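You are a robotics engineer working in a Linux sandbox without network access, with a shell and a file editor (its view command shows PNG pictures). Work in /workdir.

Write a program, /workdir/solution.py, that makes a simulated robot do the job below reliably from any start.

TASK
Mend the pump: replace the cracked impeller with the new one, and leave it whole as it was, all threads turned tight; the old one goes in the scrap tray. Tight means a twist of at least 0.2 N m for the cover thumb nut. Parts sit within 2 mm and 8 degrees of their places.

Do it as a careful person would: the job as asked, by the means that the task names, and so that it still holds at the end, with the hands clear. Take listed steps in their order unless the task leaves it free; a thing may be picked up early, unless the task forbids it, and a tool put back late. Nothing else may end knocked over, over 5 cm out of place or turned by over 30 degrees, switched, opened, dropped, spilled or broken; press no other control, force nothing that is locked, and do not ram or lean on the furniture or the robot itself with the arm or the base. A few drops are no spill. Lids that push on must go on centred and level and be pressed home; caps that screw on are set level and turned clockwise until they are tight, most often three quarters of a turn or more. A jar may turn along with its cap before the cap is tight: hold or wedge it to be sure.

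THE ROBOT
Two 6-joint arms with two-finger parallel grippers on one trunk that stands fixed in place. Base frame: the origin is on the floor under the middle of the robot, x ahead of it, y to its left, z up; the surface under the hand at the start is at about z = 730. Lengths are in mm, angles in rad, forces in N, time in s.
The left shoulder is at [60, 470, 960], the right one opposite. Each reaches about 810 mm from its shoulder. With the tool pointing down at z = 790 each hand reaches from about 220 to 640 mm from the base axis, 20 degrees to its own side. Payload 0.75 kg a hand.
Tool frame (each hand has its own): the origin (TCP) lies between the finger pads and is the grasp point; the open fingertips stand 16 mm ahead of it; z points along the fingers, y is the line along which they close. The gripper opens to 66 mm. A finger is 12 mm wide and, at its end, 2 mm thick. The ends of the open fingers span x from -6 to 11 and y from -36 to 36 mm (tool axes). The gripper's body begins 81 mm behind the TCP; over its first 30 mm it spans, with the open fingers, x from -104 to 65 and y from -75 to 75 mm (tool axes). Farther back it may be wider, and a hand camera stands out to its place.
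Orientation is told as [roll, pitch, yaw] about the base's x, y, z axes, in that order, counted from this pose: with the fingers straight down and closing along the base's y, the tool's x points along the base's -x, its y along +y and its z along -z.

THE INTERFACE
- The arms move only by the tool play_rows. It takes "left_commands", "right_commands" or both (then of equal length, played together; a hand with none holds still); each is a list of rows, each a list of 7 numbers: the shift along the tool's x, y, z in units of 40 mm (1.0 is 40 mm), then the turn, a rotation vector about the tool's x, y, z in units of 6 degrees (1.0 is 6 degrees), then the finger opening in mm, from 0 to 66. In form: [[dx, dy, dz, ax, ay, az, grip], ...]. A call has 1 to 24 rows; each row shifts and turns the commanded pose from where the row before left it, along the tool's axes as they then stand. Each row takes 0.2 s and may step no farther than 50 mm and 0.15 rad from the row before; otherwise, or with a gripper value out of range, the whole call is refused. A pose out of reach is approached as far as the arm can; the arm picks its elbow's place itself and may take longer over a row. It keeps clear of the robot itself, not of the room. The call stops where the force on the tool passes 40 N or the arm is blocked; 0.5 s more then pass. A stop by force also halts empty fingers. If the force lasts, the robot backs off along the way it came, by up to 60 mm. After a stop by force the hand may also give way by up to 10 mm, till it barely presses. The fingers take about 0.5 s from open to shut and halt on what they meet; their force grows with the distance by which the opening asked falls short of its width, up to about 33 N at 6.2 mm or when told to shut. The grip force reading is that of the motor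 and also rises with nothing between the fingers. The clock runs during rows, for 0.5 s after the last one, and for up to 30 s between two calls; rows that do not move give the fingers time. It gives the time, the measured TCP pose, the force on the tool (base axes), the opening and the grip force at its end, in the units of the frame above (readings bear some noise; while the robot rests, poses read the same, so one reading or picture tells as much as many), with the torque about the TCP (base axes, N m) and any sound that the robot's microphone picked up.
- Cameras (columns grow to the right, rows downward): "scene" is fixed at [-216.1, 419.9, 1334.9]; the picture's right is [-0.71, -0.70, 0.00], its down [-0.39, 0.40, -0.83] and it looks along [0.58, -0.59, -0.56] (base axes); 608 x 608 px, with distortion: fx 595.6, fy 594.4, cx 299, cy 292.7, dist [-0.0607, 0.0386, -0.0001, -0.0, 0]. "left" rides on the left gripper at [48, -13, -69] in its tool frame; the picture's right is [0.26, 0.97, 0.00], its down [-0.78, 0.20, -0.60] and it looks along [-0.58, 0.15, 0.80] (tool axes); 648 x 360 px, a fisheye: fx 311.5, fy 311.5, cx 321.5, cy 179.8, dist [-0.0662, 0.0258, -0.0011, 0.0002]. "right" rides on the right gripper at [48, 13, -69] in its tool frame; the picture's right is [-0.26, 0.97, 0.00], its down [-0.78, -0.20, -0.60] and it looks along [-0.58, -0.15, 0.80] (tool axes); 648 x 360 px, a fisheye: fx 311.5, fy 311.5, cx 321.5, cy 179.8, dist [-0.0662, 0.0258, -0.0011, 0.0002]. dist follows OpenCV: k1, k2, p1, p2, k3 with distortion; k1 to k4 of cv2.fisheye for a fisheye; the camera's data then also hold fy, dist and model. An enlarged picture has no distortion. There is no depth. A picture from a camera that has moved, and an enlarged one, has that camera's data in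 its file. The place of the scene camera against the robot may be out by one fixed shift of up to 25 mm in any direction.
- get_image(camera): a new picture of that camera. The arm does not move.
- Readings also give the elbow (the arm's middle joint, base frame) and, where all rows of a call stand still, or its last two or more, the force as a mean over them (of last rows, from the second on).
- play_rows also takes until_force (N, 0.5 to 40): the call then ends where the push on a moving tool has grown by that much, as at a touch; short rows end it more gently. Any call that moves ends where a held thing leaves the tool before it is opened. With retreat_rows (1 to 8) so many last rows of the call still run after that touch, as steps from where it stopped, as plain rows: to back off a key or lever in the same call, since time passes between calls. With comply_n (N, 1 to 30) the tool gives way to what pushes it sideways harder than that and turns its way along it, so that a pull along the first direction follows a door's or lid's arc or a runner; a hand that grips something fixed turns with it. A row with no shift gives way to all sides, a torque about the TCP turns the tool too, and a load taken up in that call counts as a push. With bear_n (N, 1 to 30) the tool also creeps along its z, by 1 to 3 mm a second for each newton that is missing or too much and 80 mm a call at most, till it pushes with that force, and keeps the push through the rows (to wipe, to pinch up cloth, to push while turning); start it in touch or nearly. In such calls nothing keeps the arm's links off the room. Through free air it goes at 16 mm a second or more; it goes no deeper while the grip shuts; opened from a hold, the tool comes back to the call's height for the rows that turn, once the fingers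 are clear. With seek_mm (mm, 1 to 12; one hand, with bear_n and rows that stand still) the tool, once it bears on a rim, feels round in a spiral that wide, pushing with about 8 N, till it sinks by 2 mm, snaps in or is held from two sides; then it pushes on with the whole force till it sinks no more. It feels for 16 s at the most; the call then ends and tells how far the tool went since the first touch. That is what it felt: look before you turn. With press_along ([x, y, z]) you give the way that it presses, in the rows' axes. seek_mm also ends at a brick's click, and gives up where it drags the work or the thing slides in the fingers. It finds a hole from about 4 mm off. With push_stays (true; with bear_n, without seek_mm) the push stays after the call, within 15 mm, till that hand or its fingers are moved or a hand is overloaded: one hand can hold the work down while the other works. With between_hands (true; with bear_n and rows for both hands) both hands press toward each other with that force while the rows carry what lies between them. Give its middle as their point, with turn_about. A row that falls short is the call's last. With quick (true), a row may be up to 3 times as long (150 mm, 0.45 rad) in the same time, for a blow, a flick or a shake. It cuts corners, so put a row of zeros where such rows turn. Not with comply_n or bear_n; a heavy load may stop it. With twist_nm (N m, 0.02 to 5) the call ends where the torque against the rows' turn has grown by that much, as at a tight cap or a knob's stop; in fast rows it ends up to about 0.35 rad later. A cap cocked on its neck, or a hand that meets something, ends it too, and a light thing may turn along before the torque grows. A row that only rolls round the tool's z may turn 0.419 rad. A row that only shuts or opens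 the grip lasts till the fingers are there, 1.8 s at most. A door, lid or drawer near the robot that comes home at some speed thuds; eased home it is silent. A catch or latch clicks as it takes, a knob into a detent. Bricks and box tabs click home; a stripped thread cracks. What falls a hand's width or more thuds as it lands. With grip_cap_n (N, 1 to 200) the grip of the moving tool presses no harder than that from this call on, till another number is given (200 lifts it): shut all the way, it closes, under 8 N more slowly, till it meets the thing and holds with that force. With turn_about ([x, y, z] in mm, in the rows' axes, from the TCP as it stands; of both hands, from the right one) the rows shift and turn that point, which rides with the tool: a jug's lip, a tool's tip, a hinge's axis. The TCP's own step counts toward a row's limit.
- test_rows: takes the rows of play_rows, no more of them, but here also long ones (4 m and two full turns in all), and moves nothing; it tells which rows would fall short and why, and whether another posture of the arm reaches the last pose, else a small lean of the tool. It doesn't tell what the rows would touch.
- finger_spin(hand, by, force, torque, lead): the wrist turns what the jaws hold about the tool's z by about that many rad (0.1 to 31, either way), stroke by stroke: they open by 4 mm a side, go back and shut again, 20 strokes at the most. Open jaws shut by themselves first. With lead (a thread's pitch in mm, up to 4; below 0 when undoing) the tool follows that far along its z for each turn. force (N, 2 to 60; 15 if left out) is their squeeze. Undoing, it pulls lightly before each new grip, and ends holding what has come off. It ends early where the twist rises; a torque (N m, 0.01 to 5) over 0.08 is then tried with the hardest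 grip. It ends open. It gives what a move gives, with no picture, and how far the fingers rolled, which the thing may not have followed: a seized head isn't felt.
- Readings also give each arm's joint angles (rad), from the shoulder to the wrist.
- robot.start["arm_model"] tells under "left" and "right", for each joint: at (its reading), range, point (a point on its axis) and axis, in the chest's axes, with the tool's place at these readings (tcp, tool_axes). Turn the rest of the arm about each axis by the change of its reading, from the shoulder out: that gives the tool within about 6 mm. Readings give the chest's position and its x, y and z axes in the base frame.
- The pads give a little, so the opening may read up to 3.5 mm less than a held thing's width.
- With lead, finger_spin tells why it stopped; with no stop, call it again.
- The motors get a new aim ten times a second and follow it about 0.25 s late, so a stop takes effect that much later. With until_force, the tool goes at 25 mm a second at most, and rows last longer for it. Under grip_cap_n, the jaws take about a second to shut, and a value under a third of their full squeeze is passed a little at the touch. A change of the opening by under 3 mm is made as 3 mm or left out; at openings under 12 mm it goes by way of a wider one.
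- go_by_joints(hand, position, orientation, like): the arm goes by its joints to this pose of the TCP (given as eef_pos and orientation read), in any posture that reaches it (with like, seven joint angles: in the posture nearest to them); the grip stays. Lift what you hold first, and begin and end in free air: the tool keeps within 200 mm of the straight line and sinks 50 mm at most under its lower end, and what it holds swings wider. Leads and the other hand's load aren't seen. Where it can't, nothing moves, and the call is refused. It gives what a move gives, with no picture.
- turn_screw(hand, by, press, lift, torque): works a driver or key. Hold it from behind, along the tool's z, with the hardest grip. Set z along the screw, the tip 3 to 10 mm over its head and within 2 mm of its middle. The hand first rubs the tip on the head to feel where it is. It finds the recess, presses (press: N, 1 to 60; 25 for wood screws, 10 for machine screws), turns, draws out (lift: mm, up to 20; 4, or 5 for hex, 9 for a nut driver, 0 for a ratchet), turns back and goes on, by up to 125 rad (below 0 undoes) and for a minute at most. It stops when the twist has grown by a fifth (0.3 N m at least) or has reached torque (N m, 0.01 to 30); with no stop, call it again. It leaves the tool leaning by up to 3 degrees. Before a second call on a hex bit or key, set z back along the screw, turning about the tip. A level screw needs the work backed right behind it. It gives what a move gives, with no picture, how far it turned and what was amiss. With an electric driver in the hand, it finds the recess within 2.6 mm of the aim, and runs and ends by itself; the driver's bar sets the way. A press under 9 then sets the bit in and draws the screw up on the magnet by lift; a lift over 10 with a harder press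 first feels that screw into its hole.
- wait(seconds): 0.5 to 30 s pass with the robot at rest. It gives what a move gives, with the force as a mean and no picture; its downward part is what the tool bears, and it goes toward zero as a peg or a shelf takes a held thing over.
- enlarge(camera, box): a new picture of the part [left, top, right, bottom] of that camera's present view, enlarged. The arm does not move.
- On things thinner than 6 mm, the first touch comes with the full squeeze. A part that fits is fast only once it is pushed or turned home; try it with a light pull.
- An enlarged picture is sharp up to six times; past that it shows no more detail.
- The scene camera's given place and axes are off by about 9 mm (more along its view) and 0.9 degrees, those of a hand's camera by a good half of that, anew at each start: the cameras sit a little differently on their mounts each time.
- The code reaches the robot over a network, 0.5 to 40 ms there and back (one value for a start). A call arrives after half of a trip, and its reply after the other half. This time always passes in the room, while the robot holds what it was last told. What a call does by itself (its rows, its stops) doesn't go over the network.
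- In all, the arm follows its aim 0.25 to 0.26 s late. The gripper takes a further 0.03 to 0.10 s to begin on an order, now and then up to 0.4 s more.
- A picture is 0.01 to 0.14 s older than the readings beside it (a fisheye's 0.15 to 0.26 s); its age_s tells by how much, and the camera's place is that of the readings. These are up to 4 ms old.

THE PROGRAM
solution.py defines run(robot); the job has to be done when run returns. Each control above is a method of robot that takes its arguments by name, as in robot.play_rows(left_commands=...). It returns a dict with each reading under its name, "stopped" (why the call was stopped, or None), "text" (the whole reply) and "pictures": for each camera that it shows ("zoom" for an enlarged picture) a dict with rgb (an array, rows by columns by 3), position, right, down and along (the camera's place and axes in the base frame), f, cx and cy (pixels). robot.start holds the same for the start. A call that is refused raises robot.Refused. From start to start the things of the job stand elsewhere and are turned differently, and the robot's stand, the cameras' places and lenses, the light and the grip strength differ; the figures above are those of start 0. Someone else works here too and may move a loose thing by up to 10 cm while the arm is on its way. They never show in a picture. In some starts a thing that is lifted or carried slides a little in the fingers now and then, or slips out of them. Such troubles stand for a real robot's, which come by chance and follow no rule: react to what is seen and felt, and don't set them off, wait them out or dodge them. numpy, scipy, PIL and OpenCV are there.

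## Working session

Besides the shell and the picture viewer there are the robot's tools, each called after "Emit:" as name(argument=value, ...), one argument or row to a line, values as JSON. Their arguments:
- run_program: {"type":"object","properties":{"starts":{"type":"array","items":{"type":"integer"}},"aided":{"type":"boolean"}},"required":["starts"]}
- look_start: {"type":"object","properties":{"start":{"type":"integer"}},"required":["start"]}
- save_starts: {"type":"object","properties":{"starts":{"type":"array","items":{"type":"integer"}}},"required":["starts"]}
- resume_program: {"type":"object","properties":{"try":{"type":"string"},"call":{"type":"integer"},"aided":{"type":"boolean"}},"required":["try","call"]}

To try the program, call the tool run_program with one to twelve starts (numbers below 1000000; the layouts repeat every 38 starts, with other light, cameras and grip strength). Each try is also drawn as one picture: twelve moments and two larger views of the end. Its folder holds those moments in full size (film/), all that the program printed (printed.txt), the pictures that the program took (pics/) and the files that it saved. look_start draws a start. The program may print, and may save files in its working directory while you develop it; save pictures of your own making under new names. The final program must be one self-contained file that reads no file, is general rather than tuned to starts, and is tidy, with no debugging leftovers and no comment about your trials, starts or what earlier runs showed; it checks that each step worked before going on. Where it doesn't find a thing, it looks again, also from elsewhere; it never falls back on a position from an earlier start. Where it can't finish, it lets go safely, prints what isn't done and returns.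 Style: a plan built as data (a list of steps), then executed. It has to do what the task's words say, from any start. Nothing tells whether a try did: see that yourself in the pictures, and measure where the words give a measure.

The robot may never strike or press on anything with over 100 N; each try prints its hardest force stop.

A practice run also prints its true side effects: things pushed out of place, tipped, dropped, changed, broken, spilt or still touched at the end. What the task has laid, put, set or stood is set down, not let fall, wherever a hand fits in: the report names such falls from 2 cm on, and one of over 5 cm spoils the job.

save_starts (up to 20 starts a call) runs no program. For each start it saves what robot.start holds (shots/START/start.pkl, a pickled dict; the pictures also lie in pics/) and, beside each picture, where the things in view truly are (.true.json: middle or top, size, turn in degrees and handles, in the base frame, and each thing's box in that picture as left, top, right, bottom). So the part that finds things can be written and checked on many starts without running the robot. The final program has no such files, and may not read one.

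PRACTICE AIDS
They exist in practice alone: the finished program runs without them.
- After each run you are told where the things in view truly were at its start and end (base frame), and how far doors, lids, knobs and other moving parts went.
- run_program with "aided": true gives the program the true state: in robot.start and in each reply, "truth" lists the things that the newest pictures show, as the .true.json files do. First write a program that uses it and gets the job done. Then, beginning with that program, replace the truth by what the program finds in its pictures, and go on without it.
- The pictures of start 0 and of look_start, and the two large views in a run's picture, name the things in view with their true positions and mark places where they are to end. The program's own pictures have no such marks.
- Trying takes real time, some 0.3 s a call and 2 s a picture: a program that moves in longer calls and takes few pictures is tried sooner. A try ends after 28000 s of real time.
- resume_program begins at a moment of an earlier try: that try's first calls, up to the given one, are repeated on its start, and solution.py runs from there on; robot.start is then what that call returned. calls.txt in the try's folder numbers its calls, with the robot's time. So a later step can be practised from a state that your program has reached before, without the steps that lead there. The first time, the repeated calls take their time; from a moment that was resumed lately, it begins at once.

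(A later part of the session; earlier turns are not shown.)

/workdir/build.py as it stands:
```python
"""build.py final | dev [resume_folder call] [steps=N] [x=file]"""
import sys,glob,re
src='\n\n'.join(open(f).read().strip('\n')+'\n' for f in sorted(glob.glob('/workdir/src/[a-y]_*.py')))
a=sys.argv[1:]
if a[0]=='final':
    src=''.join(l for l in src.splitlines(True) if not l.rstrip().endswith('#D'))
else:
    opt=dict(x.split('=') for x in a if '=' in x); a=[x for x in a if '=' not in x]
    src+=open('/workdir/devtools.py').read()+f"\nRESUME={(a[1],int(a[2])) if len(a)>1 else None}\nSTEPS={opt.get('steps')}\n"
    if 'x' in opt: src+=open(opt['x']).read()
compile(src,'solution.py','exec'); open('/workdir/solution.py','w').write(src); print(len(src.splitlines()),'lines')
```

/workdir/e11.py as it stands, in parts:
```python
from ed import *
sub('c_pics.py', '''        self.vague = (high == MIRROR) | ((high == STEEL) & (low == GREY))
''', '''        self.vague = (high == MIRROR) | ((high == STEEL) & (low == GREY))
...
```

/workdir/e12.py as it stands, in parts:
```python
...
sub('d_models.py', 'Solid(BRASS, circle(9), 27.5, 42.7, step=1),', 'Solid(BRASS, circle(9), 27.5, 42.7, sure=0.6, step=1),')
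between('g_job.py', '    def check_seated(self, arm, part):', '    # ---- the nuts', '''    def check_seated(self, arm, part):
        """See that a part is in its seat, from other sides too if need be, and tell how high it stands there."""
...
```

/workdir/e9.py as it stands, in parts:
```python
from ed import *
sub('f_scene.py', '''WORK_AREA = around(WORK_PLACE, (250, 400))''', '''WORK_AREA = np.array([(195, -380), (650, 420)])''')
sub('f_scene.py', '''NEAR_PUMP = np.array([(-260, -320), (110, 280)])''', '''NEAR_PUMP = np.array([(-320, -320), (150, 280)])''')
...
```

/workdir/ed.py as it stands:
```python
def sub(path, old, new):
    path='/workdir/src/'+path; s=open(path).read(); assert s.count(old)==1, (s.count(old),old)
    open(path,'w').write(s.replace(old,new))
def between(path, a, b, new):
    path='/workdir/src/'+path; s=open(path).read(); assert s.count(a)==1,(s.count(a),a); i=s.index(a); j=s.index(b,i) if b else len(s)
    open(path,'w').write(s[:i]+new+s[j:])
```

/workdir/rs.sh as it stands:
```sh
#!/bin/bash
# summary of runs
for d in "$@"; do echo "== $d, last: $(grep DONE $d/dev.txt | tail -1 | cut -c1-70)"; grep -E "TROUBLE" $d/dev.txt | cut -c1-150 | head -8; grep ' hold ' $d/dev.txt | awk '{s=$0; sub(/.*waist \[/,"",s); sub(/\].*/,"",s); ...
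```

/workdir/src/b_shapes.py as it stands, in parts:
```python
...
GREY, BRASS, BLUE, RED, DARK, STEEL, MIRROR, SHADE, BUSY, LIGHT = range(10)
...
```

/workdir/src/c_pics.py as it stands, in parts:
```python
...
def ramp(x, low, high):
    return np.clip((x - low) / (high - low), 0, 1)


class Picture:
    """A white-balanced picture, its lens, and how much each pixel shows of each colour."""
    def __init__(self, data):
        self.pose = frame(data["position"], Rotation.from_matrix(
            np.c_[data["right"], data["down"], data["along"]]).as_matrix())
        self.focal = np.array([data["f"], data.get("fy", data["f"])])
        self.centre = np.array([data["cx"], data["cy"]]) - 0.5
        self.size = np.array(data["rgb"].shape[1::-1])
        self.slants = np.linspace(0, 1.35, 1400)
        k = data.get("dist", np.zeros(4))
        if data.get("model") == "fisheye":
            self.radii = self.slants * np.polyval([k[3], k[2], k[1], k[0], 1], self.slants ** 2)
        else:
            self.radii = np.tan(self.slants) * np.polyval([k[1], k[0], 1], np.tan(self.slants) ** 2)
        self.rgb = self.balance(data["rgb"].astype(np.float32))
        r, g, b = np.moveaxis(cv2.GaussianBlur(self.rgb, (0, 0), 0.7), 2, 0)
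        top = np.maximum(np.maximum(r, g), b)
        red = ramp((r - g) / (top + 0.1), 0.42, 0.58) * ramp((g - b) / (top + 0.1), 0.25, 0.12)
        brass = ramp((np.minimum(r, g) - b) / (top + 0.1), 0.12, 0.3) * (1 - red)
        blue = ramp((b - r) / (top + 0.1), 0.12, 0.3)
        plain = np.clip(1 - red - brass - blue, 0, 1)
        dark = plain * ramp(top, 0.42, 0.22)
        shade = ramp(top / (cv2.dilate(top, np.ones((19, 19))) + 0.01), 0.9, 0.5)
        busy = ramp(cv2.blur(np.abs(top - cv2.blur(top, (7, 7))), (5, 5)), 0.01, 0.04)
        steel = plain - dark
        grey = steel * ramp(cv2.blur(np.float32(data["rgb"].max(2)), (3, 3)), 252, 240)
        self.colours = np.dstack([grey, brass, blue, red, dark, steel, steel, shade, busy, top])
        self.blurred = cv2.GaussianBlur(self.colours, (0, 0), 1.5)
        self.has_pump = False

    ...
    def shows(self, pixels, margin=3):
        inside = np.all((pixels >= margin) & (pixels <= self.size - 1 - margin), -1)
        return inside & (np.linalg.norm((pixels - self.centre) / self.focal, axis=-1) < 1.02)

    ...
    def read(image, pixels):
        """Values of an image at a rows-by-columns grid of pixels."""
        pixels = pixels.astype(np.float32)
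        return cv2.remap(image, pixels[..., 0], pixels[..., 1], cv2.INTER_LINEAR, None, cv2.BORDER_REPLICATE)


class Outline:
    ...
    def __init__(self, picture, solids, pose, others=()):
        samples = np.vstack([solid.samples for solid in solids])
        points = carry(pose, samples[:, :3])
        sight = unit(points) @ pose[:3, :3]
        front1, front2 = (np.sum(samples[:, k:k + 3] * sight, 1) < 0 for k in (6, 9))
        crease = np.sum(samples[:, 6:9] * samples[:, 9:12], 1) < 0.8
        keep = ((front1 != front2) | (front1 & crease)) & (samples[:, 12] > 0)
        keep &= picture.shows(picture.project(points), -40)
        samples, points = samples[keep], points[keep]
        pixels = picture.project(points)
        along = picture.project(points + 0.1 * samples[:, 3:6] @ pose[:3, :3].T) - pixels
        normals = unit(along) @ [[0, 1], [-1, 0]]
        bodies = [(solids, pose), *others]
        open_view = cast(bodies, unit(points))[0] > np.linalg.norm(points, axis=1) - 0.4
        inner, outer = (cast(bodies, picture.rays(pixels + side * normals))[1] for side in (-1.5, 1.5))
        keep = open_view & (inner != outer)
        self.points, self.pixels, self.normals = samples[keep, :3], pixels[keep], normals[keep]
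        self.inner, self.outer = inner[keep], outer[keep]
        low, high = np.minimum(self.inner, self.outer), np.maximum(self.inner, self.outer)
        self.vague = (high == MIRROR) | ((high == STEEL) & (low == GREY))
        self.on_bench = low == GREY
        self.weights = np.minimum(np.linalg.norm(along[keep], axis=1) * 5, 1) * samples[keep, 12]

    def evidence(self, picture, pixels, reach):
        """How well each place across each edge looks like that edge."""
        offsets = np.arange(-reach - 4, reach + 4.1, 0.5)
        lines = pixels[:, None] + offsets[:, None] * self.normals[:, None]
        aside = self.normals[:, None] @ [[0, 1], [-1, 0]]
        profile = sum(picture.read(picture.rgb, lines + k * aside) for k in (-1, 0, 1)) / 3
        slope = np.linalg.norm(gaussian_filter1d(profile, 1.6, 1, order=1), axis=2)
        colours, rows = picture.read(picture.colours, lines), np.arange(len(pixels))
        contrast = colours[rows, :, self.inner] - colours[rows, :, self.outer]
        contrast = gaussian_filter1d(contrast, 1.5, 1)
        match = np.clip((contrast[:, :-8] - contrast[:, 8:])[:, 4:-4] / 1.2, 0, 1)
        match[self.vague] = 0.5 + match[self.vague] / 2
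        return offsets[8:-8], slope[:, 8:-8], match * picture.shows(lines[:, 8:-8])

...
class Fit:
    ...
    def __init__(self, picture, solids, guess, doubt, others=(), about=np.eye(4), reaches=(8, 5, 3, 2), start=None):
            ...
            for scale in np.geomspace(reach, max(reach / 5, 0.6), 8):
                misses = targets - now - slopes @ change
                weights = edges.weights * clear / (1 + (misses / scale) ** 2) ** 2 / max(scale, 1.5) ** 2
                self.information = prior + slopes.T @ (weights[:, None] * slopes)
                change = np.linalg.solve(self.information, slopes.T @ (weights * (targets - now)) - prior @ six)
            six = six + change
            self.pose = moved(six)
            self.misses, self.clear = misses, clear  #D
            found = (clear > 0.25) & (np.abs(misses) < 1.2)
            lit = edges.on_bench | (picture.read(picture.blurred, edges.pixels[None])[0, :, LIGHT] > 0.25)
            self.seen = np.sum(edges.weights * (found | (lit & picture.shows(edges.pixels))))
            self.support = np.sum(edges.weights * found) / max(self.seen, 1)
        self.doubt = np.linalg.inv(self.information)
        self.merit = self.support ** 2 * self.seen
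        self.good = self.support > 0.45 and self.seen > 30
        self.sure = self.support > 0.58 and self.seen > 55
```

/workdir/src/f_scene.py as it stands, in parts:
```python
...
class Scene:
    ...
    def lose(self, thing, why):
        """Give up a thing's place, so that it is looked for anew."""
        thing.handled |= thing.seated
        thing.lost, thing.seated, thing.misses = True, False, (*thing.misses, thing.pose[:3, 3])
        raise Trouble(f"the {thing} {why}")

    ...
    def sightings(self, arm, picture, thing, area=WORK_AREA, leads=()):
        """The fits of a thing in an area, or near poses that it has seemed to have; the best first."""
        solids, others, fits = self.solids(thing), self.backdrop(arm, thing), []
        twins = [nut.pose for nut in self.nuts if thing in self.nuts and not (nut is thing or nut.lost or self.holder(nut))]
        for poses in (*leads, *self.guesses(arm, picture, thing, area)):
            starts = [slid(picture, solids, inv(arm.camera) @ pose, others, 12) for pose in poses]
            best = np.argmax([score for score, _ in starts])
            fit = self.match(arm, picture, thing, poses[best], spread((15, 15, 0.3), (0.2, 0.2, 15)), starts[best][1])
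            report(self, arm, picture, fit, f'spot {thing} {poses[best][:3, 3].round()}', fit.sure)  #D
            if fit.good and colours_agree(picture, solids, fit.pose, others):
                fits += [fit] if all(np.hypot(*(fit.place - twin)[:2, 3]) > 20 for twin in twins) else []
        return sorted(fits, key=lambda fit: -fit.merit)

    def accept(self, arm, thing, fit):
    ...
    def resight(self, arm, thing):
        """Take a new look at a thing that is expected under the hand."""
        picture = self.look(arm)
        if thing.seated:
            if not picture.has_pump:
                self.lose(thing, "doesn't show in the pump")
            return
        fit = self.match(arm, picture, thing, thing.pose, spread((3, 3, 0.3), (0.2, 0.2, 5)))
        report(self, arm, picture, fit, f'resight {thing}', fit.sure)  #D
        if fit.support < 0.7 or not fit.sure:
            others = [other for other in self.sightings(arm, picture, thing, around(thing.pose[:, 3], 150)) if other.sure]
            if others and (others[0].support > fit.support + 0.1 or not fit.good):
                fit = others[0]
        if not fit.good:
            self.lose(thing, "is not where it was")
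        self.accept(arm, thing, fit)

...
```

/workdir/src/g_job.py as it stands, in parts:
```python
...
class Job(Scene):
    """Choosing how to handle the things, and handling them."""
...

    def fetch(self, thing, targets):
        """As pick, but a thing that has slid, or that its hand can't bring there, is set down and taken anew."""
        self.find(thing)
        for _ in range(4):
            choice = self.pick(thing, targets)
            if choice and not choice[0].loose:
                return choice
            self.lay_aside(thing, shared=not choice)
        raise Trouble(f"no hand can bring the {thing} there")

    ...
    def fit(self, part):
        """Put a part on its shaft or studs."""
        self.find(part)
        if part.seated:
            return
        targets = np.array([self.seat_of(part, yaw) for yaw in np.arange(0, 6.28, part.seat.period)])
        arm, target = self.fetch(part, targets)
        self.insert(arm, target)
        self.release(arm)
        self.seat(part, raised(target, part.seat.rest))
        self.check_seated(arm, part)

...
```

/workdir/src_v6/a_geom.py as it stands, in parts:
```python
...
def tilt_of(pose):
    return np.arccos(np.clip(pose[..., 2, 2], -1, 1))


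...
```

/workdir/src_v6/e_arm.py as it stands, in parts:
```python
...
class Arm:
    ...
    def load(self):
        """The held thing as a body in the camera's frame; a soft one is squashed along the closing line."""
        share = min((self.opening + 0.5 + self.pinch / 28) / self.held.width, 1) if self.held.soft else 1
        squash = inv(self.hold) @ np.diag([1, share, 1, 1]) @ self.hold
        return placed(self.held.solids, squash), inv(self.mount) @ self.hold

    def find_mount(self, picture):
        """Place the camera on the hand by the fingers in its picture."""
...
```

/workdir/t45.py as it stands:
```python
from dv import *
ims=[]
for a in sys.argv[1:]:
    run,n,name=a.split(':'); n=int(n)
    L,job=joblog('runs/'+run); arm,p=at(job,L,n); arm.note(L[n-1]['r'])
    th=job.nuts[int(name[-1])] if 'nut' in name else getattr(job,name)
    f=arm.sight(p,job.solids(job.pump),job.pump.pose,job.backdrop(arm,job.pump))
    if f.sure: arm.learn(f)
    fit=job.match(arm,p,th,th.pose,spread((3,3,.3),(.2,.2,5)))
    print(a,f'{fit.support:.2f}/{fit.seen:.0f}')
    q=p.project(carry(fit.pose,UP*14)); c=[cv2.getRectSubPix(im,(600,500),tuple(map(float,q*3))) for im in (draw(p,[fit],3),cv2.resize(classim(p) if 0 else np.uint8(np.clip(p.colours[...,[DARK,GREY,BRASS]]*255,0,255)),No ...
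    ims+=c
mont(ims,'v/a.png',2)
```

```bash
cd /workdir && cp -r src src_v7 && cat > e13.py <<'EOF'
from ed import *
sub('c_pics.py', '''        slope = np.linalg.norm(gaussian_filter1d(profile, 1.6, 1, order=1), axis=2)
''', '''        light = np.clip(profile.max(2).mean(1, keepdims=True), 0.25, 1)
        slope = np.linalg.norm(gaussian_filter1d(profile, 1.6, 1, order=1), axis=2) / light
''')
sub('c_pics.py', '''        dark = plain * ramp(top, 0.42, 0.22)
''', '''        dark = plain * (ramp(top, 0.42, 0.22) + ramp(np.log(top + 0.03), -1.2, -2.8)) / 1.6
''')
sub('c_pics.py', '''        steel = plain - dark
''', '''        steel = plain * ramp(top, 0.22, 0.42)
''')
EOF
python e13.py; timeout 560 python t46.py a; python t45.py 036_start30:151:nut1 036_start30:470:old  030_start52:95:nut0
```

```text
('hold', 'cover') 90 [0.08 0.8  0.91 0.95] neg  moved [0.01 0.03 1.16] [('6_start4', 167), ('1_start46', 286)]
('hold', 'cracked impeller') 64 [0.74 0.8  0.83 0.87] neg  moved [0.02 0.07 0.1 ] [('6_start30', 381), ('6_start4', 223)]
('hold', 'new impeller') 52 [0.74 0.79 0.83 0.88] neg  moved [0.02 0.07 0.1 ] [('1_start93', 382), ('1_start40', 216)]
('hold', 'nut') 167 [0.7  0.76 0.82 0.87] neg  moved [0.05 0.23 0.81] [('6_start4', 72), ('6_start8', 408)]
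('resight', 'cover') 54 [0.77 0.85 0.92 0.98] neg [0.08 0.18 0.33] moved [0.   0.07 0.09] [('1_start46', 437), ('7_start50', 161)]
('resight', 'cracked impeller') 39 [0.33 0.46 0.78 0.85] neg [0.05 0.21 0.34] moved [0.02 0.09 0.14] [('6_start30', 470), ('6_start30', 490)]
('resight', 'new impeller') 50 [0.6  0.68 0.85 0.88] neg [0.01 0.12 0.24] moved [0.01 0.06 0.47] [('7_start63', 211), ('7_start63', 222)]
('resight', 'nut') 120 [0.34 0.66 0.75 0.82] neg [0.06 0.35 0.78] moved [0.02 0.91 2.11] [('0_start52', 95), ('6_start6', 340)]
('resight', 'scrap tray') 18 [0.32 0.39 0.85 0.92] neg [0.11 0.39 0.47] moved [0.02 0.08 0.15] [('7_start55', 416), ('7_start67', 184)]
('seated', 'cover') 16 [0.83 0.84 0.85 0.9 ] neg  moved [0.01 0.04 0.04] [('6_start8', 394), ('6_start35', 287)]
('seated', 'new impeller') 17 [0.57 0.63 0.65 0.71] neg  moved [0.01 0.04 0.05] [('1_start40', 229), ('7_start63', 265)]
('seated', 'nut') 65 [0.65 0.7  0.85 0.89] neg  moved [0.02 0.08 0.17] [('7_start50', 372), ('6_start8', 631)]
pump [0.22 0.58 0.71 0.82] 102.54236698150635
036_start30:151:nut1 0.66/129
036_start30:470:old 0.33/256
030_start52:95:nut0 0.34/117
```

View /workdir/v/a.png

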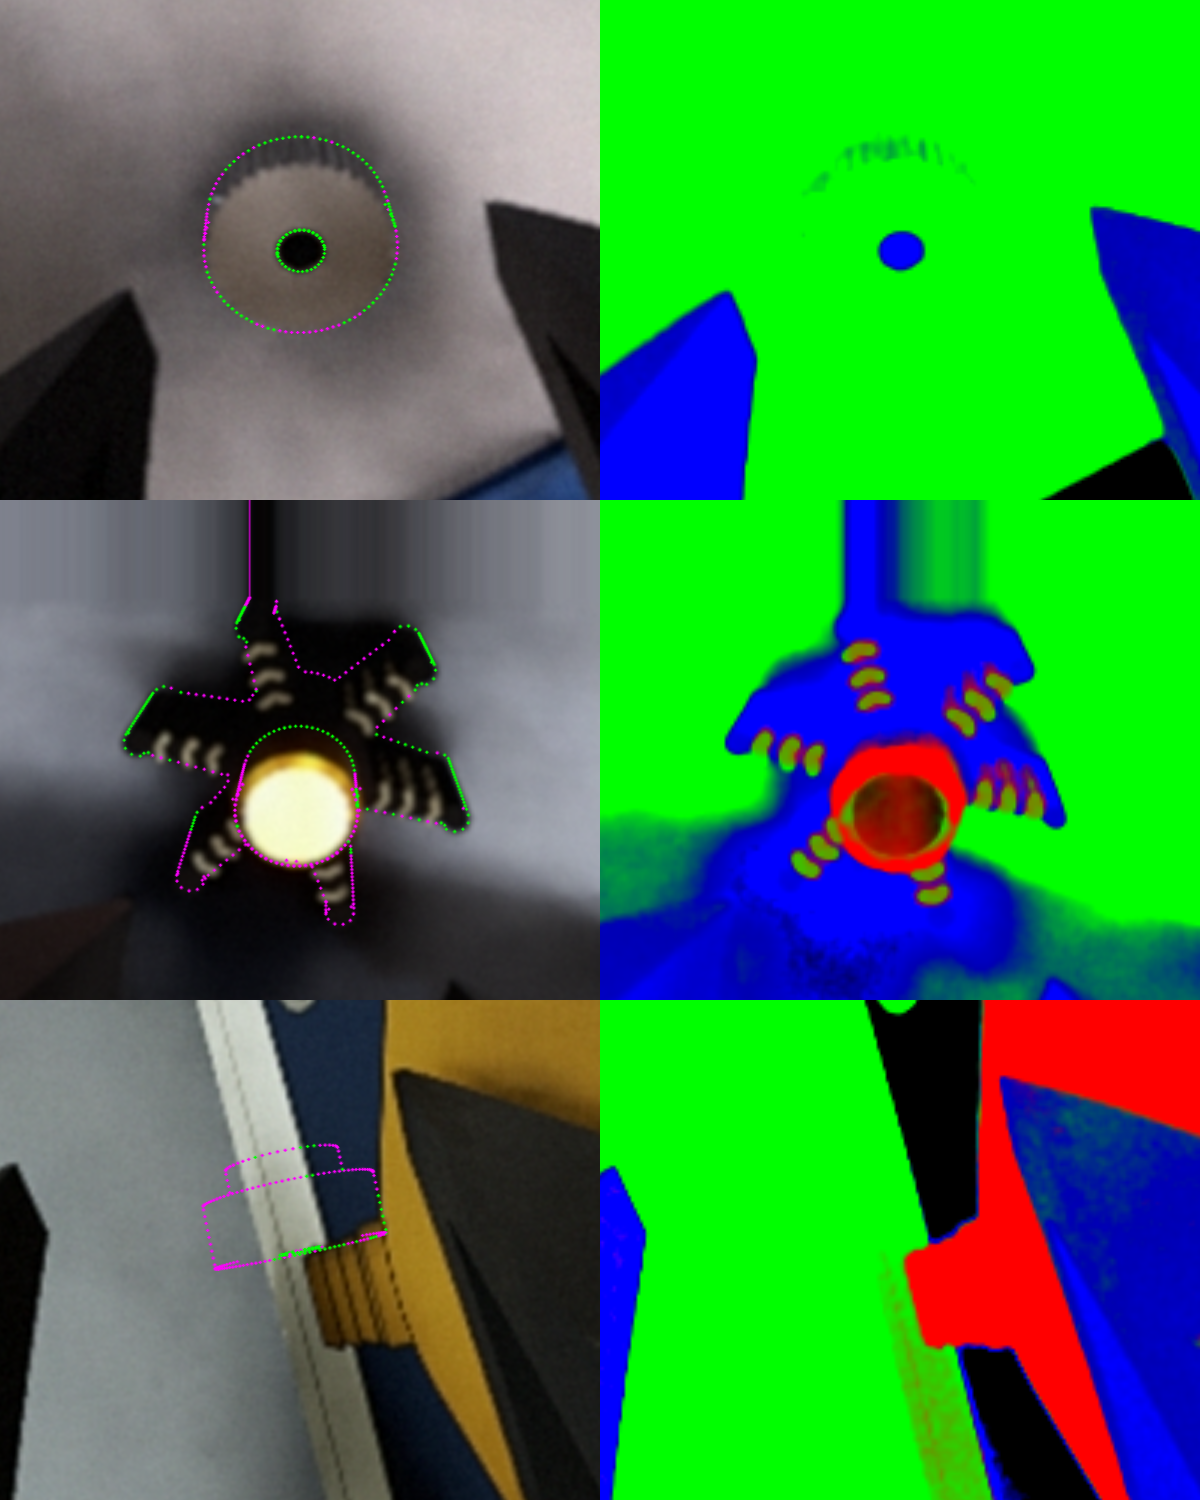

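```bash
cd /workdir && cat > e14.py <<'EOF'
from ed import *
sub('c_pics.py', '''            lit = edges.on_bench | (picture.read(picture.blurred, edges.pixels[None])[0, :, LIGHT] > 0.25)
            self.seen = np.sum(edges.weights * (found | (lit & picture.shows(edges.pixels))))
''', '''            lit = picture.read(picture.blurred, edges.pixels[None])[0, :, LIGHT] > 0.25
            self.seen = edges.weights @ (np.where(found | lit, 1, 0.3 * edges.on_bench) * picture.shows(edges.pixels))
''')
sub('c_pics.py', '''            found = (clear > 0.25) & (np.abs(misses) < 1.2)
''', '''            found = (clear > 0.25) & (np.abs(misses) < 1.2) & picture.shows(edges.pixels)
''')
sub('c_pics.py', 'self.support = np.sum(edges.weights * found) / max(self.seen, 1)', 'self.support = edges.weights @ found / max(self.seen, 1)')
sub('f_scene.py', '''        if not fit.good:
            self.lose(thing, "is not where it was")
''', '''        if not (fit.good or (thing.handled and fit.support > 0.35 and fit.seen > 100)):
            self.lose(thing, "is not where it was")
''')
sub('f_scene.py', '''        return sorted(fits, key=lambda fit: -fit.merit)
''', '''        return sorted(fits, key=lambda fit: -fit.merit * (1 if tilt_of(fit.place) < 0.6 else 0.8))
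''')
# the scrapped part needs no firm hold
sub('g_job.py', '''    def fetch(self, thing, targets):
        """As pick, but a thing that has slid, or that its hand can't bring there, is set down and taken anew."""
''', '''    def fetch(self, thing, targets, firmly=False):
        """As pick, but a thing that its hand can't bring there, or holds too loosely, is set down and taken anew."""
''')
sub('g_job.py', 'if choice and not choice[0].loose:', 'if choice and not (firmly and choice[0].loose):')
sub('g_job.py', 'arm, target = self.fetch(part, targets)', 'arm, target = self.fetch(part, targets, firmly=True)')
EOF
python e14.py; timeout 560 python t46.py a; timeout 300 python t32.py 036_start30 old 388 420 | cut -c1-150
```

```text
('hold', 'cover') 90 [0.08 0.82 0.91 0.95] neg  moved [0.01 0.03 1.16] [('6_start4', 167), ('1_start46', 286)]
('hold', 'cracked impeller') 64 [0.78 0.81 0.84 0.87] neg  moved [0.02 0.07 0.1 ] [('6_start30', 381), ('6_start4', 223)]
('hold', 'new impeller') 52 [0.75 0.79 0.83 0.88] neg  moved [0.02 0.07 0.1 ] [('1_start93', 382), ('1_start46', 374)]
('hold', 'nut') 167 [0.7  0.76 0.82 0.87] neg  moved [0.05 0.23 0.81] [('6_start4', 72), ('6_start8', 408)]
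('resight', 'cover') 54 [0.77 0.88 0.92 0.98] neg [0.08 0.19 0.27] moved [0.01 0.44 1.93] [('1_start46', 437), ('7_start50', 161)]
('resight', 'cracked impeller') 39 [0.41 0.54 0.85 0.87] neg [0.05 0.21 0.34] moved [0.02 0.09 0.14] [('6_start30', 470), ('6_start30', 490)]
('resight', 'new impeller') 50 [0.63 0.7  0.86 0.89] neg [0.01 0.12 0.24] moved [0.01 0.06 0.47] [('7_start63', 211), ('7_start63', 222)]
('resight', 'nut') 120 [0.34 0.68 0.77 0.83] neg [0.06 0.36 0.81] moved [0.02 1.14 2.11] [('0_start52', 95), ('6_start6', 340)]
('resight', 'scrap tray') 18 [0.32 0.39 0.85 0.93] neg [0.11 0.39 0.47] moved [0.02 0.08 0.15] [('7_start55', 416), ('7_start67', 184)]
('seated', 'cover') 16 [0.83 0.84 0.85 0.9 ] neg  moved [0.01 0.04 0.04] [('6_start8', 394), ('6_start35', 287)]
('seated', 'new impeller') 17 [0.57 0.63 0.65 0.71] neg  moved [0.01 0.04 0.05] [('1_start40', 229), ('7_start63', 265)]
('seated', 'nut') 65 [0.65 0.7  0.85 0.89] neg  moved [0.02 0.08 0.17] [('7_start50', 372), ('6_start8', 631)]
pump [0.22 0.64 0.74 0.83] 102.67194390296936
393 6.7s [([241.0, 104.0, 752.0], 150.0, 0)]
      0.71/188 [241. 106. 737.] [-120.    0.] 
      0.46/32 [369.  42. 755.] [169.  90.] 
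396 7.5s [([241.0, 104.0, 752.0], 150.0, 0)]
      0.72/217 [240. 106. 737.] [-120.    0.] 
399 6.8s [([241.0, 104.0, 752.0], 150.0, 0)]
      0.74/199 [240. 106. 737.] [-120.    0.] 
402 9.1s [([241.0, 104.0, 752.0], 150.0, 0)]
      0.53/173 [240. 106. 737.] [-121.    0.] 
405 6.1s [([241.0, 104.0, 752.0], 150.0, 0)]
      0.63/139 [241. 106. 737.] [-120.    0.] 
409 7.6s [([241.0, 104.0, 752.0], 150.0, 0)]
      0.99/78 [320.  17. 835.] [-42.  91.] 
      0.73/103 [240. 105. 737.] [-119.    0.] 
      0.71/103 [240. 105. 737.] [-119.    0.] 
413 8.2s [([241.0, 104.0, 752.0], 150.0, 0)]
417 9.4s [([241.0, 104.0, 752.0], 150.0, 0)]
      0.58/45 [485. 338. 767.] [-151.  134.] 
```

```bash
cd /workdir && python - <<'EOF'
from ed import *
sub('c_pics.py', '''np.where(found | lit, 1, 0.3 * edges.on_bench)''', 'np.where(found | lit, 1, 0.3)')
sub('c_pics.py', '''        self.on_bench = low == GREY
''', '')
EOF
cat > t47.py <<'EOF'
import sys,glob,pickle,time
def say(*a):
    if a[0]=='mount': S.append(a[2])
for f in sorted(glob.glob(sys.argv[1]+'/[a-y]_*.py')): exec(compile(open(f).read(),f,'exec'))
for _n in('report','report_hold','truth_of','brief','dev_done'): globals()[_n]=lambda *a:''
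R={}
for f in sorted(glob.glob('shots/*/start.pkl')):
    r=type('R',(),dict(start=pickle.load(open(f,'rb'))))(); job=Job(r)
    for a in job.arms:
        S=[]; p=Picture(r.start['pictures'][a.name]); a.find_mount(p)
        fits=job.sightings(a,p,job.pump) if a.name=='left' else []
        R[f,a.name]=S[0],a.mount,[(x.support,x.seen,x.place[:3,3]) for x in fits[:1]]
pickle.dump(R,open(f'mount_{sys.argv[1]}.pkl','wb'))
EOF
(timeout 560 python t47.py src_v7 & timeout 560 python t47.py src; wait); python - <<'EOF'
import pickle,numpy as np
A,B=(pickle.load(open(f'/workdir/mount_{s}.pkl','rb')) for s in('src_v7','src'))
print(len(A),[np.percentile([v[0] for v in X.values()],[0,5,20,50]).round(2) for X in(A,B)])
print(np.percentile([np.linalg.norm((A[k][1]-B[k][1])[:3,3]) for k in A],[50,90,100]))
print([np.percentile([v[2][0][0] for v in X.values() if v[2]],[0,5,20,50]).round(2) for X in(A,B)],[sum(bool(v[2]) for v in X.values()) for X in (A,B)])
EOF
```

```text
76 [array([0.75, 0.82, 0.92, 0.97]), array([0.66, 0.78, 0.88, 0.95])]
[0.01052176 0.02826932 5.75379668]
[array([0.8 , 0.8 , 0.83, 0.87]), array([0.8 , 0.8 , 0.83, 0.87])] [33, 33]
```

```bash
cd /workdir && (timeout 400 python t32.py 036_start30 old 393 410 | cut -c1-150 > o1.txt & timeout 400 python t32.py 036_start30 nut1 157 186 | cut -c1-150 > o2.txt; wait); cat o1.txt o2.txt; timeout 100 python t32.py 031_start46 cover 286 310 | cut -c1-150
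```

```text
393 6.8s [([241.0, 104.0, 752.0], 150.0, 0)]
      0.71/189 [241. 106. 737.] [-120.    0.] 
396 7.7s [([241.0, 104.0, 752.0], 150.0, 0)]
      0.71/218 [240. 106. 737.] [-120.    0.] 
      0.59/31 [370.  42. 755.] [171.  90.] 
399 6.7s [([241.0, 104.0, 752.0], 150.0, 0)]
      0.74/200 [240. 106. 737.] [-120.    0.] 
402 8.9s [([241.0, 104.0, 752.0], 150.0, 0)]
      0.52/175 [240. 106. 737.] [-121.    0.] 
405 5.7s [([241.0, 104.0, 752.0], 150.0, 0)]
      0.62/141 [241. 106. 737.] [-120.    0.] 
409 8.0s [([241.0, 104.0, 752.0], 150.0, 0)]
      0.99/78 [320.  17. 835.] [-42.  91.] 
      0.72/104 [240. 105. 737.] [-119.    0.] 
      0.71/105 [240. 105. 737.] [-119.    0.] 
157 2.4s [([271.0, -46.0, 737.0], -177.0, 0), ([374.0, -88.0, 737.0], 165.0, 0)]
      0.90/75 [374. -88. 737.] [-150.    0.] 
      0.67/97 [375. -87. 737.] [-150.  180.] 
      0.53/76 [376. -93. 743.] [120.  90.] 
160 2.6s [([271.0, -46.0, 737.0], -177.0, 0), ([374.0, -88.0, 737.0], 165.0, 0)]
      0.91/96 [374. -88. 737.] [-150.    0.] 
      0.67/121 [375. -87. 737.] [-149.  180.] 
      0.48/98 [370. -86. 743.] [-33.  90.] 
164 2.7s [([271.0, -46.0, 737.0], -177.0, 0), ([374.0, -88.0, 737.0], 165.0, 0)]
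      0.86/123 [375. -88. 736.] [-151.    2.] 
      0.62/158 [374. -88. 741.] [-149.  171.] 
      0.58/98 [284. -49. 742.] [-165.   83.] 
167 2.6s [([271.0, -46.0, 737.0], -177.0, 0), ([374.0, -88.0, 737.0], 165.0, 0)]
      0.58/130 [375. -88. 737.] [-152.    0.] 
      0.50/164 [371. -93. 748.] [-151.  177.] 
      0.55/94 [281. -56. 742.] [118.  78.] 
173 2.4s [([271.0, -46.0, 737.0], -177.0, 0), ([374.0, -88.0, 737.0], 165.0, 0)]
      0.91/75 [374. -88. 737.] [-150.    0.] 
      0.68/96 [375. -87. 737.] [-150.  180.] 
176 3.3s [([271.0, -46.0, 737.0], -177.0, 0), ([374.0, -88.0, 737.0], 165.0, 0)]
      0.92/76 [374. -87. 737.] [-150.    0.] 
      0.68/98 [375. -87. 737.] [-150.  180.] 
      0.53/76 [375. -81. 743.] [-110.   90.] 
179 2.6s [([271.0, -46.0, 737.0], -177.0, 0), ([374.0, -88.0, 737.0], 165.0, 0)]
      0.73/112 [374. -86. 739.] [-149.  172.] 
      0.77/76 [375. -87. 737.] [-150.    0.] 
      0.48/63 [377. -89. 743.] [134.  90.] 
182 3.0s [([271.0, -46.0, 737.0], -177.0, 0), ([374.0, -88.0, 737.0], 165.0, 0)]
      0.87/49 [374. -87. 737.] [-149.    0.] 
      0.66/62 [376. -86. 737.] [-150.  180.] 
185 2.7s [([271.0, -46.0, 737.0], -177.0, 0), ([374.0, -88.0, 737.0], 165.0, 0)]
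      0.87/63 [374. -86. 737.] [-149.    0.] 
      0.89/61 [332.  93. 848.] [-179.   93.] 
      0.64/80 [375. -86. 737.] [-149.  180.] 
286 1.2s [([406.0, 274.0, 767.0], -150.0, 1)]
292 1.4s [([406.0, 272.0, 741.0], -150.0, 0)]
      0.91/259 [406. 274. 737.] [-61.   0.] 
296 1.9s [([406.0, 272.0, 741.0], -150.0, 0)]
299 1.8s [([406.0, 272.0, 741.0], -150.0, 0)]
305 1.9s [([406.0, 272.0, 741.0], -150.0, 0)]
308 1.4s [([406.0, 272.0, 741.0], -150.0, 0)]
      0.88/88 [499.  98. 817.] [0. 0.] 
```

```bash
cd /workdir && python - <<'EOF'
from ed import *
sub('c_pics.py', '''        dark = plain * (ramp(top, 0.42, 0.22) + ramp(np.log(top + 0.03), -1.2, -2.8)) / 1.6
''', '''        dark = plain * ramp(top, 0.42, 0.22)
''')
sub('c_pics.py', '''        steel = plain * ramp(top, 0.22, 0.42)
''', '''        steel = plain - dark
''')
EOF
timeout 560 python t47.py src;  python - <<'EOF'
import pickle,numpy as np
A,B=(pickle.load(open(f'/workdir/mount_{s}.pkl','rb')) for s in('src_v7','src'))
print(len(A),[np.percentile([v[0] for v in X.values()],[0,5,20,50]).round(2) for X in(A,B)])
print(np.percentile([np.linalg.norm((A[k][1]-B[k][1])[:3,3]) for k in A],[50,90,100]))
EOF
timeout 300 python t46.py a
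```

```text
76 [array([0.75, 0.82, 0.92, 0.97]), array([0.75, 0.84, 0.92, 0.97])]
[0.00169122 0.01609192 0.04667514]
('hold', 'cover') 90 [0.06 0.79 0.88 0.93] neg  moved [0.01 0.05 0.36] [('6_start4', 167), ('1_start46', 286)]
('hold', 'cracked impeller') 64 [0.74 0.76 0.8  0.84] neg  moved [0.02 0.06 0.1 ] [('6_start30', 381), ('6_start4', 223)]
('hold', 'new impeller') 52 [0.72 0.76 0.8  0.84] neg  moved [0.02 0.06 0.09] [('1_start93', 382), ('1_start46', 374)]
('hold', 'nut') 167 [0.7  0.75 0.81 0.86] neg  moved [0.04 0.17 0.61] [('1_start45', 95), ('7_start52', 75)]
('resight', 'cover') 54 [0.77 0.88 0.92 0.98] neg [0.08 0.18 0.26] moved [0.01 0.44 1.93] [('1_start46', 437), ('7_start50', 161)]
('resight', 'cracked impeller') 39 [0.36 0.5  0.81 0.85] neg [0.06 0.17 0.34] moved [0.01 0.06 0.14] [('6_start30', 470), ('6_start30', 490)]
('resight', 'new impeller') 50 [0.63 0.7  0.86 0.89] neg [0.01 0.12 0.24] moved [0.01 0.07 1.32] [('7_start63', 211), ('7_start63', 222)]
('resight', 'nut') 120 [0.33 0.68 0.76 0.83] neg [0.06 0.36 0.67] moved [0.02 1.14 2.11] [('0_start52', 95), ('6_start6', 340)]
('resight', 'scrap tray') 18 [0.32 0.39 0.86 0.93] neg [0.09 0.39 0.47] moved [0.02 0.09 0.15] [('7_start55', 416), ('7_start67', 184)]
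('seated', 'cover') 16 [0.83 0.84 0.85 0.91] neg  moved [0.01 0.04 0.04] [('6_start8', 394), ('6_start35', 287)]
('seated', 'new impeller') 17 [0.55 0.59 0.63 0.7 ] neg  moved [0.01 0.04 0.05] [('1_start40', 229), ('7_start67', 292)]
('seated', 'nut') 65 [0.65 0.7  0.85 0.89] neg  moved [0.02 0.08 0.17] [('7_start50', 372), ('6_start8', 631)]
pump [0.22 0.64 0.74 0.83] 99.72801113128662
```

```bash
cd /workdir && cp -r src src_v8 && python build.py dev
```

```text
1774 lines
```

Emit:
run_program(
  starts=[30,24,27,37],
  aided=false,
)

```text
start 30: the program ran to its end; ended at 324 s after 144 calls; force stops 0; side effects: none; picture: runs/037_start30/film.png
truly, at the start (base frame, mm): new impeller middle [287.0, -163.0, 752.0], turned -113.0 degrees; pump cover middle [350.0, 45.0, 821.0], turned -90.0 degrees; cover thumb nut middle [350.0, 99.0, 822.0], turned -90.0 degrees; cover thumb nut middle [350.0, -9.0, 822.0], turned -90.0 degrees; pump scrap top [340.0, 195.0, 734.0], turned -90.0 degrees; scrap tray middle [340.0, 195.0, 741.0], turned -90.0 degrees; black lead boot middle [425.0, -381.0, 754.0], turned 0.0 degrees
truly, at the end (base frame, mm): new impeller middle [287.0, -163.0, 752.0], turned -113.0 degrees; pump cover middle [350.0, 45.0, 821.0], turned -90.0 degrees; cover thumb nut middle [255.0, 39.0, 737.0], turned 17.0 degrees; cover thumb nut middle [350.0, -9.0, 822.0], turned -90.0 degrees; pump scrap top [340.0, 195.0, 734.0], turned -90.0 degrees; black lead boot middle [425.0, -381.0, 754.0], turned 0.0 degrees; red lead boot middle [425.0, -443.0, 754.0], turned 0.0 degrees; red lead boot middle [425.0, -505.0, 754.0], turned 0.0 degrees; scrap tray middle [340.0, 195.0, 741.0], turned -90.0 degrees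; black coil lead middle [540.0, -381.0, 752.0]; red spark plug lead middle [558.0, -443.0, 750.0]; red spark plug lead middle [558.0, -505.0, 750.0]
Trying to unscrew the left thumb nut and lay it aside: stopped in row 13 (left hand): the held thing left the tool; the commanded pose is now the measured one.
Trying to unscrew the left thumb nut and lay it aside: the left thumb nut lies where no hand can take it.
Trying to unscrew the left thumb nut and lay it aside: the left thumb nut lies where no hand can take it.
Trying to unscrew the left thumb nut and lay it aside: the left thumb nut lies where no hand can take it.
Trying to unscrew the left thumb nut and lay it aside: the left thumb nut lies where no hand can take it.
Not done: unscrew the left thumb nut and lay it aside; unscrew the right thumb nut and lay it aside; lay the cover aside; put the cracked impeller in the scrap tray; fit the new impeller; fit the cover; screw the left thumb nut on tight; screw the right thumb nut on tight; move the hands clear.

start 24: the program ran to its end; ended at 699 s after 467 calls; force stops 0; side effects: none; picture: runs/037_start24/film.png
truly, at the start (base frame, mm): new impeller middle [260.0, -98.0, 752.0], turned -46.0 degrees; pump cover middle [400.0, -55.0, 821.0], turned -90.0 degrees; cover thumb nut middle [400.0, -1.0, 822.0], turned -90.0 degrees; cover thumb nut middle [400.0, -109.0, 822.0], turned -90.0 degrees; pump scrap top [415.0, 92.0, 734.0], turned 127.0 degrees; scrap tray middle [415.0, 92.0, 741.0], turned 127.0 degrees; leaflet middle [714.0, -114.0, 856.0], turned -85.0 degrees; black lead boot middle [475.0, -481.0, 754.0], turned 0.0 degrees
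truly, at the end (base frame, mm): new impeller middle [400.0, -55.0, 804.0], turned -150.0 degrees; pump cover middle [401.0, -56.0, 821.0], turned -90.0 degrees; cover thumb nut middle [400.0, -1.0, 822.0], turned 113.0 degrees; cover thumb nut middle [400.0, -109.0, 822.0], turned 169.0 degrees; cracked impeller middle [415.0, 87.0, 756.0], turned -68.0 degrees; pump scrap top [416.0, 92.0, 734.0], turned 127.0 degrees; black lead boot middle [475.0, -481.0, 754.0], turned 0.0 degrees; black coil lead middle [590.0, -481.0, 752.0]; scrap tray middle [416.0, 92.0, 741.0], turned 127.0 degrees
The pump is mended.

start 27: the program ran to its end; ended at 749 s after 499 calls; force stops 0; side effects: none; picture: runs/037_start27/film.png
truly, at the start (base frame, mm): new impeller middle [388.0, -89.0, 752.0], turned -6.0 degrees; pump cover middle [450.0, 95.0, 821.0], turned -90.0 degrees; cover thumb nut middle [450.0, 149.0, 822.0], turned -90.0 degrees; cover thumb nut middle [450.0, 41.0, 822.0], turned -90.0 degrees; pump scrap top [471.0, 231.0, 734.0], turned 103.0 degrees; scrap tray middle [471.0, 231.0, 741.0], turned 103.0 degrees
truly, at the end (base frame, mm): pump cover middle [451.0, 94.0, 821.0], turned -90.0 degrees; cover thumb nut middle [450.0, 149.0, 822.0], turned 136.0 degrees; cover thumb nut middle [450.0, 41.0, 822.0], turned 136.0 degrees; cracked impeller middle [473.0, 228.0, 756.0], turned -61.0 degrees; pump scrap top [472.0, 231.0, 734.0], turned 103.0 degrees; red lead boot middle [525.0, -393.0, 754.0], turned 0.0 degrees; black lead boot middle [525.0, -331.0, 754.0], turned 0.0 degrees; red lead boot middle [525.0, -455.0, 754.0], turned 0.0 degrees; scrap tray middle [472.0, 231.0, 741.0], turned 103.0 degrees
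Trying to fit the cover: the cover is not where it was.
The pump is mended.

start 37: the program ran to its end; ended at 718 s after 464 calls; force stops 0; side effects: none; picture: runs/037_start37/film.png
truly, at the start (base frame, mm): new impeller middle [266.0, -69.0, 752.0], turned 172.0 degrees; pump cover middle [400.0, -5.0, 821.0], turned -90.0 degrees; cover thumb nut middle [400.0, 49.0, 822.0], turned -90.0 degrees; cover thumb nut middle [400.0, -59.0, 822.0], turned -90.0 degrees; pump scrap top [390.0, 145.0, 734.0], turned -90.0 degrees; scrap tray middle [390.0, 145.0, 741.0], turned -90.0 degrees; leaflet middle [694.0, -95.0, 856.0], turned -96.0 degrees; black lead boot middle [475.0, -431.0, 754.0], turned 0.0 degrees
truly, at the end (base frame, mm): pump cover middle [401.0, -5.0, 821.0], turned -90.0 degrees; cover thumb nut middle [400.0, 49.0, 822.0], turned 47.0 degrees; cover thumb nut middle [400.0, -59.0, 822.0], turned 168.0 degrees; cracked impeller middle [391.0, 142.0, 756.0], turned -75.0 degrees; pump scrap top [391.0, 144.0, 734.0], turned -90.0 degrees; black lead boot middle [475.0, -431.0, 754.0], turned 0.0 degrees; red lead boot middle [475.0, -493.0, 754.0], turned 0.0 degrees; red lead boot middle [475.0, -555.0, 754.0], turned 0.0 degrees; scrap tray middle [391.0, 144.0, 741.0], turned -90.0 degrees; black coil lead middle [590.0, -431.0, 752.0]
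Trying to fit the cover: the cover is not where it was.
The pump is mended.
```

```bash
cd /workdir && ./rs.sh runs/037_* | grep -v ' seated '; grep -h seated runs/037_*/dev.txt | grep -oE '(OK|no) [0-9.]+' | sort -k2 | head -4
```

```text
== runs/037_start24, last: [467 699s] DONE move the hands clear cpu 25.8
[183 309s] l hold cracked impeller 0.85/201 waist [ 2.7  0.2 13.4] change [-0.3 -5.8  0.4] (392.2,-47.7,834.6 y-0.2 t2.7)  open 16.4
sinks: 9
== runs/037_start27, last: [499 749s] DONE move the hands clear cpu 32.97
[266 415s] TROUBLE fit the cover the cover is not where it was
[224 361s] l hold new impeller 0.88/246 waist [ 8.  -0.3 18.9] change [0.  1.2 1. ] (328.7,-10.3,746.1 y29.2 t1.1)  open 15.5
sinks: 8
== runs/037_start30, last: [17 33s] DONE find the pump, the new impeller and the scrap tray cpu 1
[68 138s] TROUBLE unscrew the left thumb nut and lay it aside stopped in row 13 (left hand): the held thing left the tool; the commanded pose is now t
[79 160s] TROUBLE unscrew the left thumb nut and lay it aside the left thumb nut lies where no hand can take it
[87 178s] TROUBLE unscrew the left thumb nut and lay it aside the left thumb nut lies where no hand can take it
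[107 229s] TROUBLE unscrew the left thumb nut and lay it aside the left thumb nut lies where no hand can take it
[141 312s] TROUBLE unscrew the left thumb nut and lay it aside the left thumb nut lies where no hand can take it
sinks: 0
== runs/037_start37, last: [464 718s] DONE move the hands clear cpu 33.49
[233 380s] TROUBLE fit the cover the cover is not where it was
[175 302s] l hold cracked impeller 0.81/191 waist [-0.2 -0.1 14.5] change [  0.2 -10.2  -0.6] (394.3,-2.2,835.3 y0.3 t7.4)  open 16.5
[179 306s] l hold cracked impeller 0.87/170 waist [-0.1  0.  14.5] change [ 0.  -0.2 -0.1] (288.9,71.5,848.5 y16.4 t4.7)  open 16.5
[183 311s] l hold cracked impeller 0.85/197 waist [-0.1  0.  14.6] change [-0.  -0.2  0.1] (384.2,147.7,760.4 y14.7 t0.5)  open 16.5
sinks: 4
OK 0.65
OK 0.65
OK 0.70
OK 0.76
```

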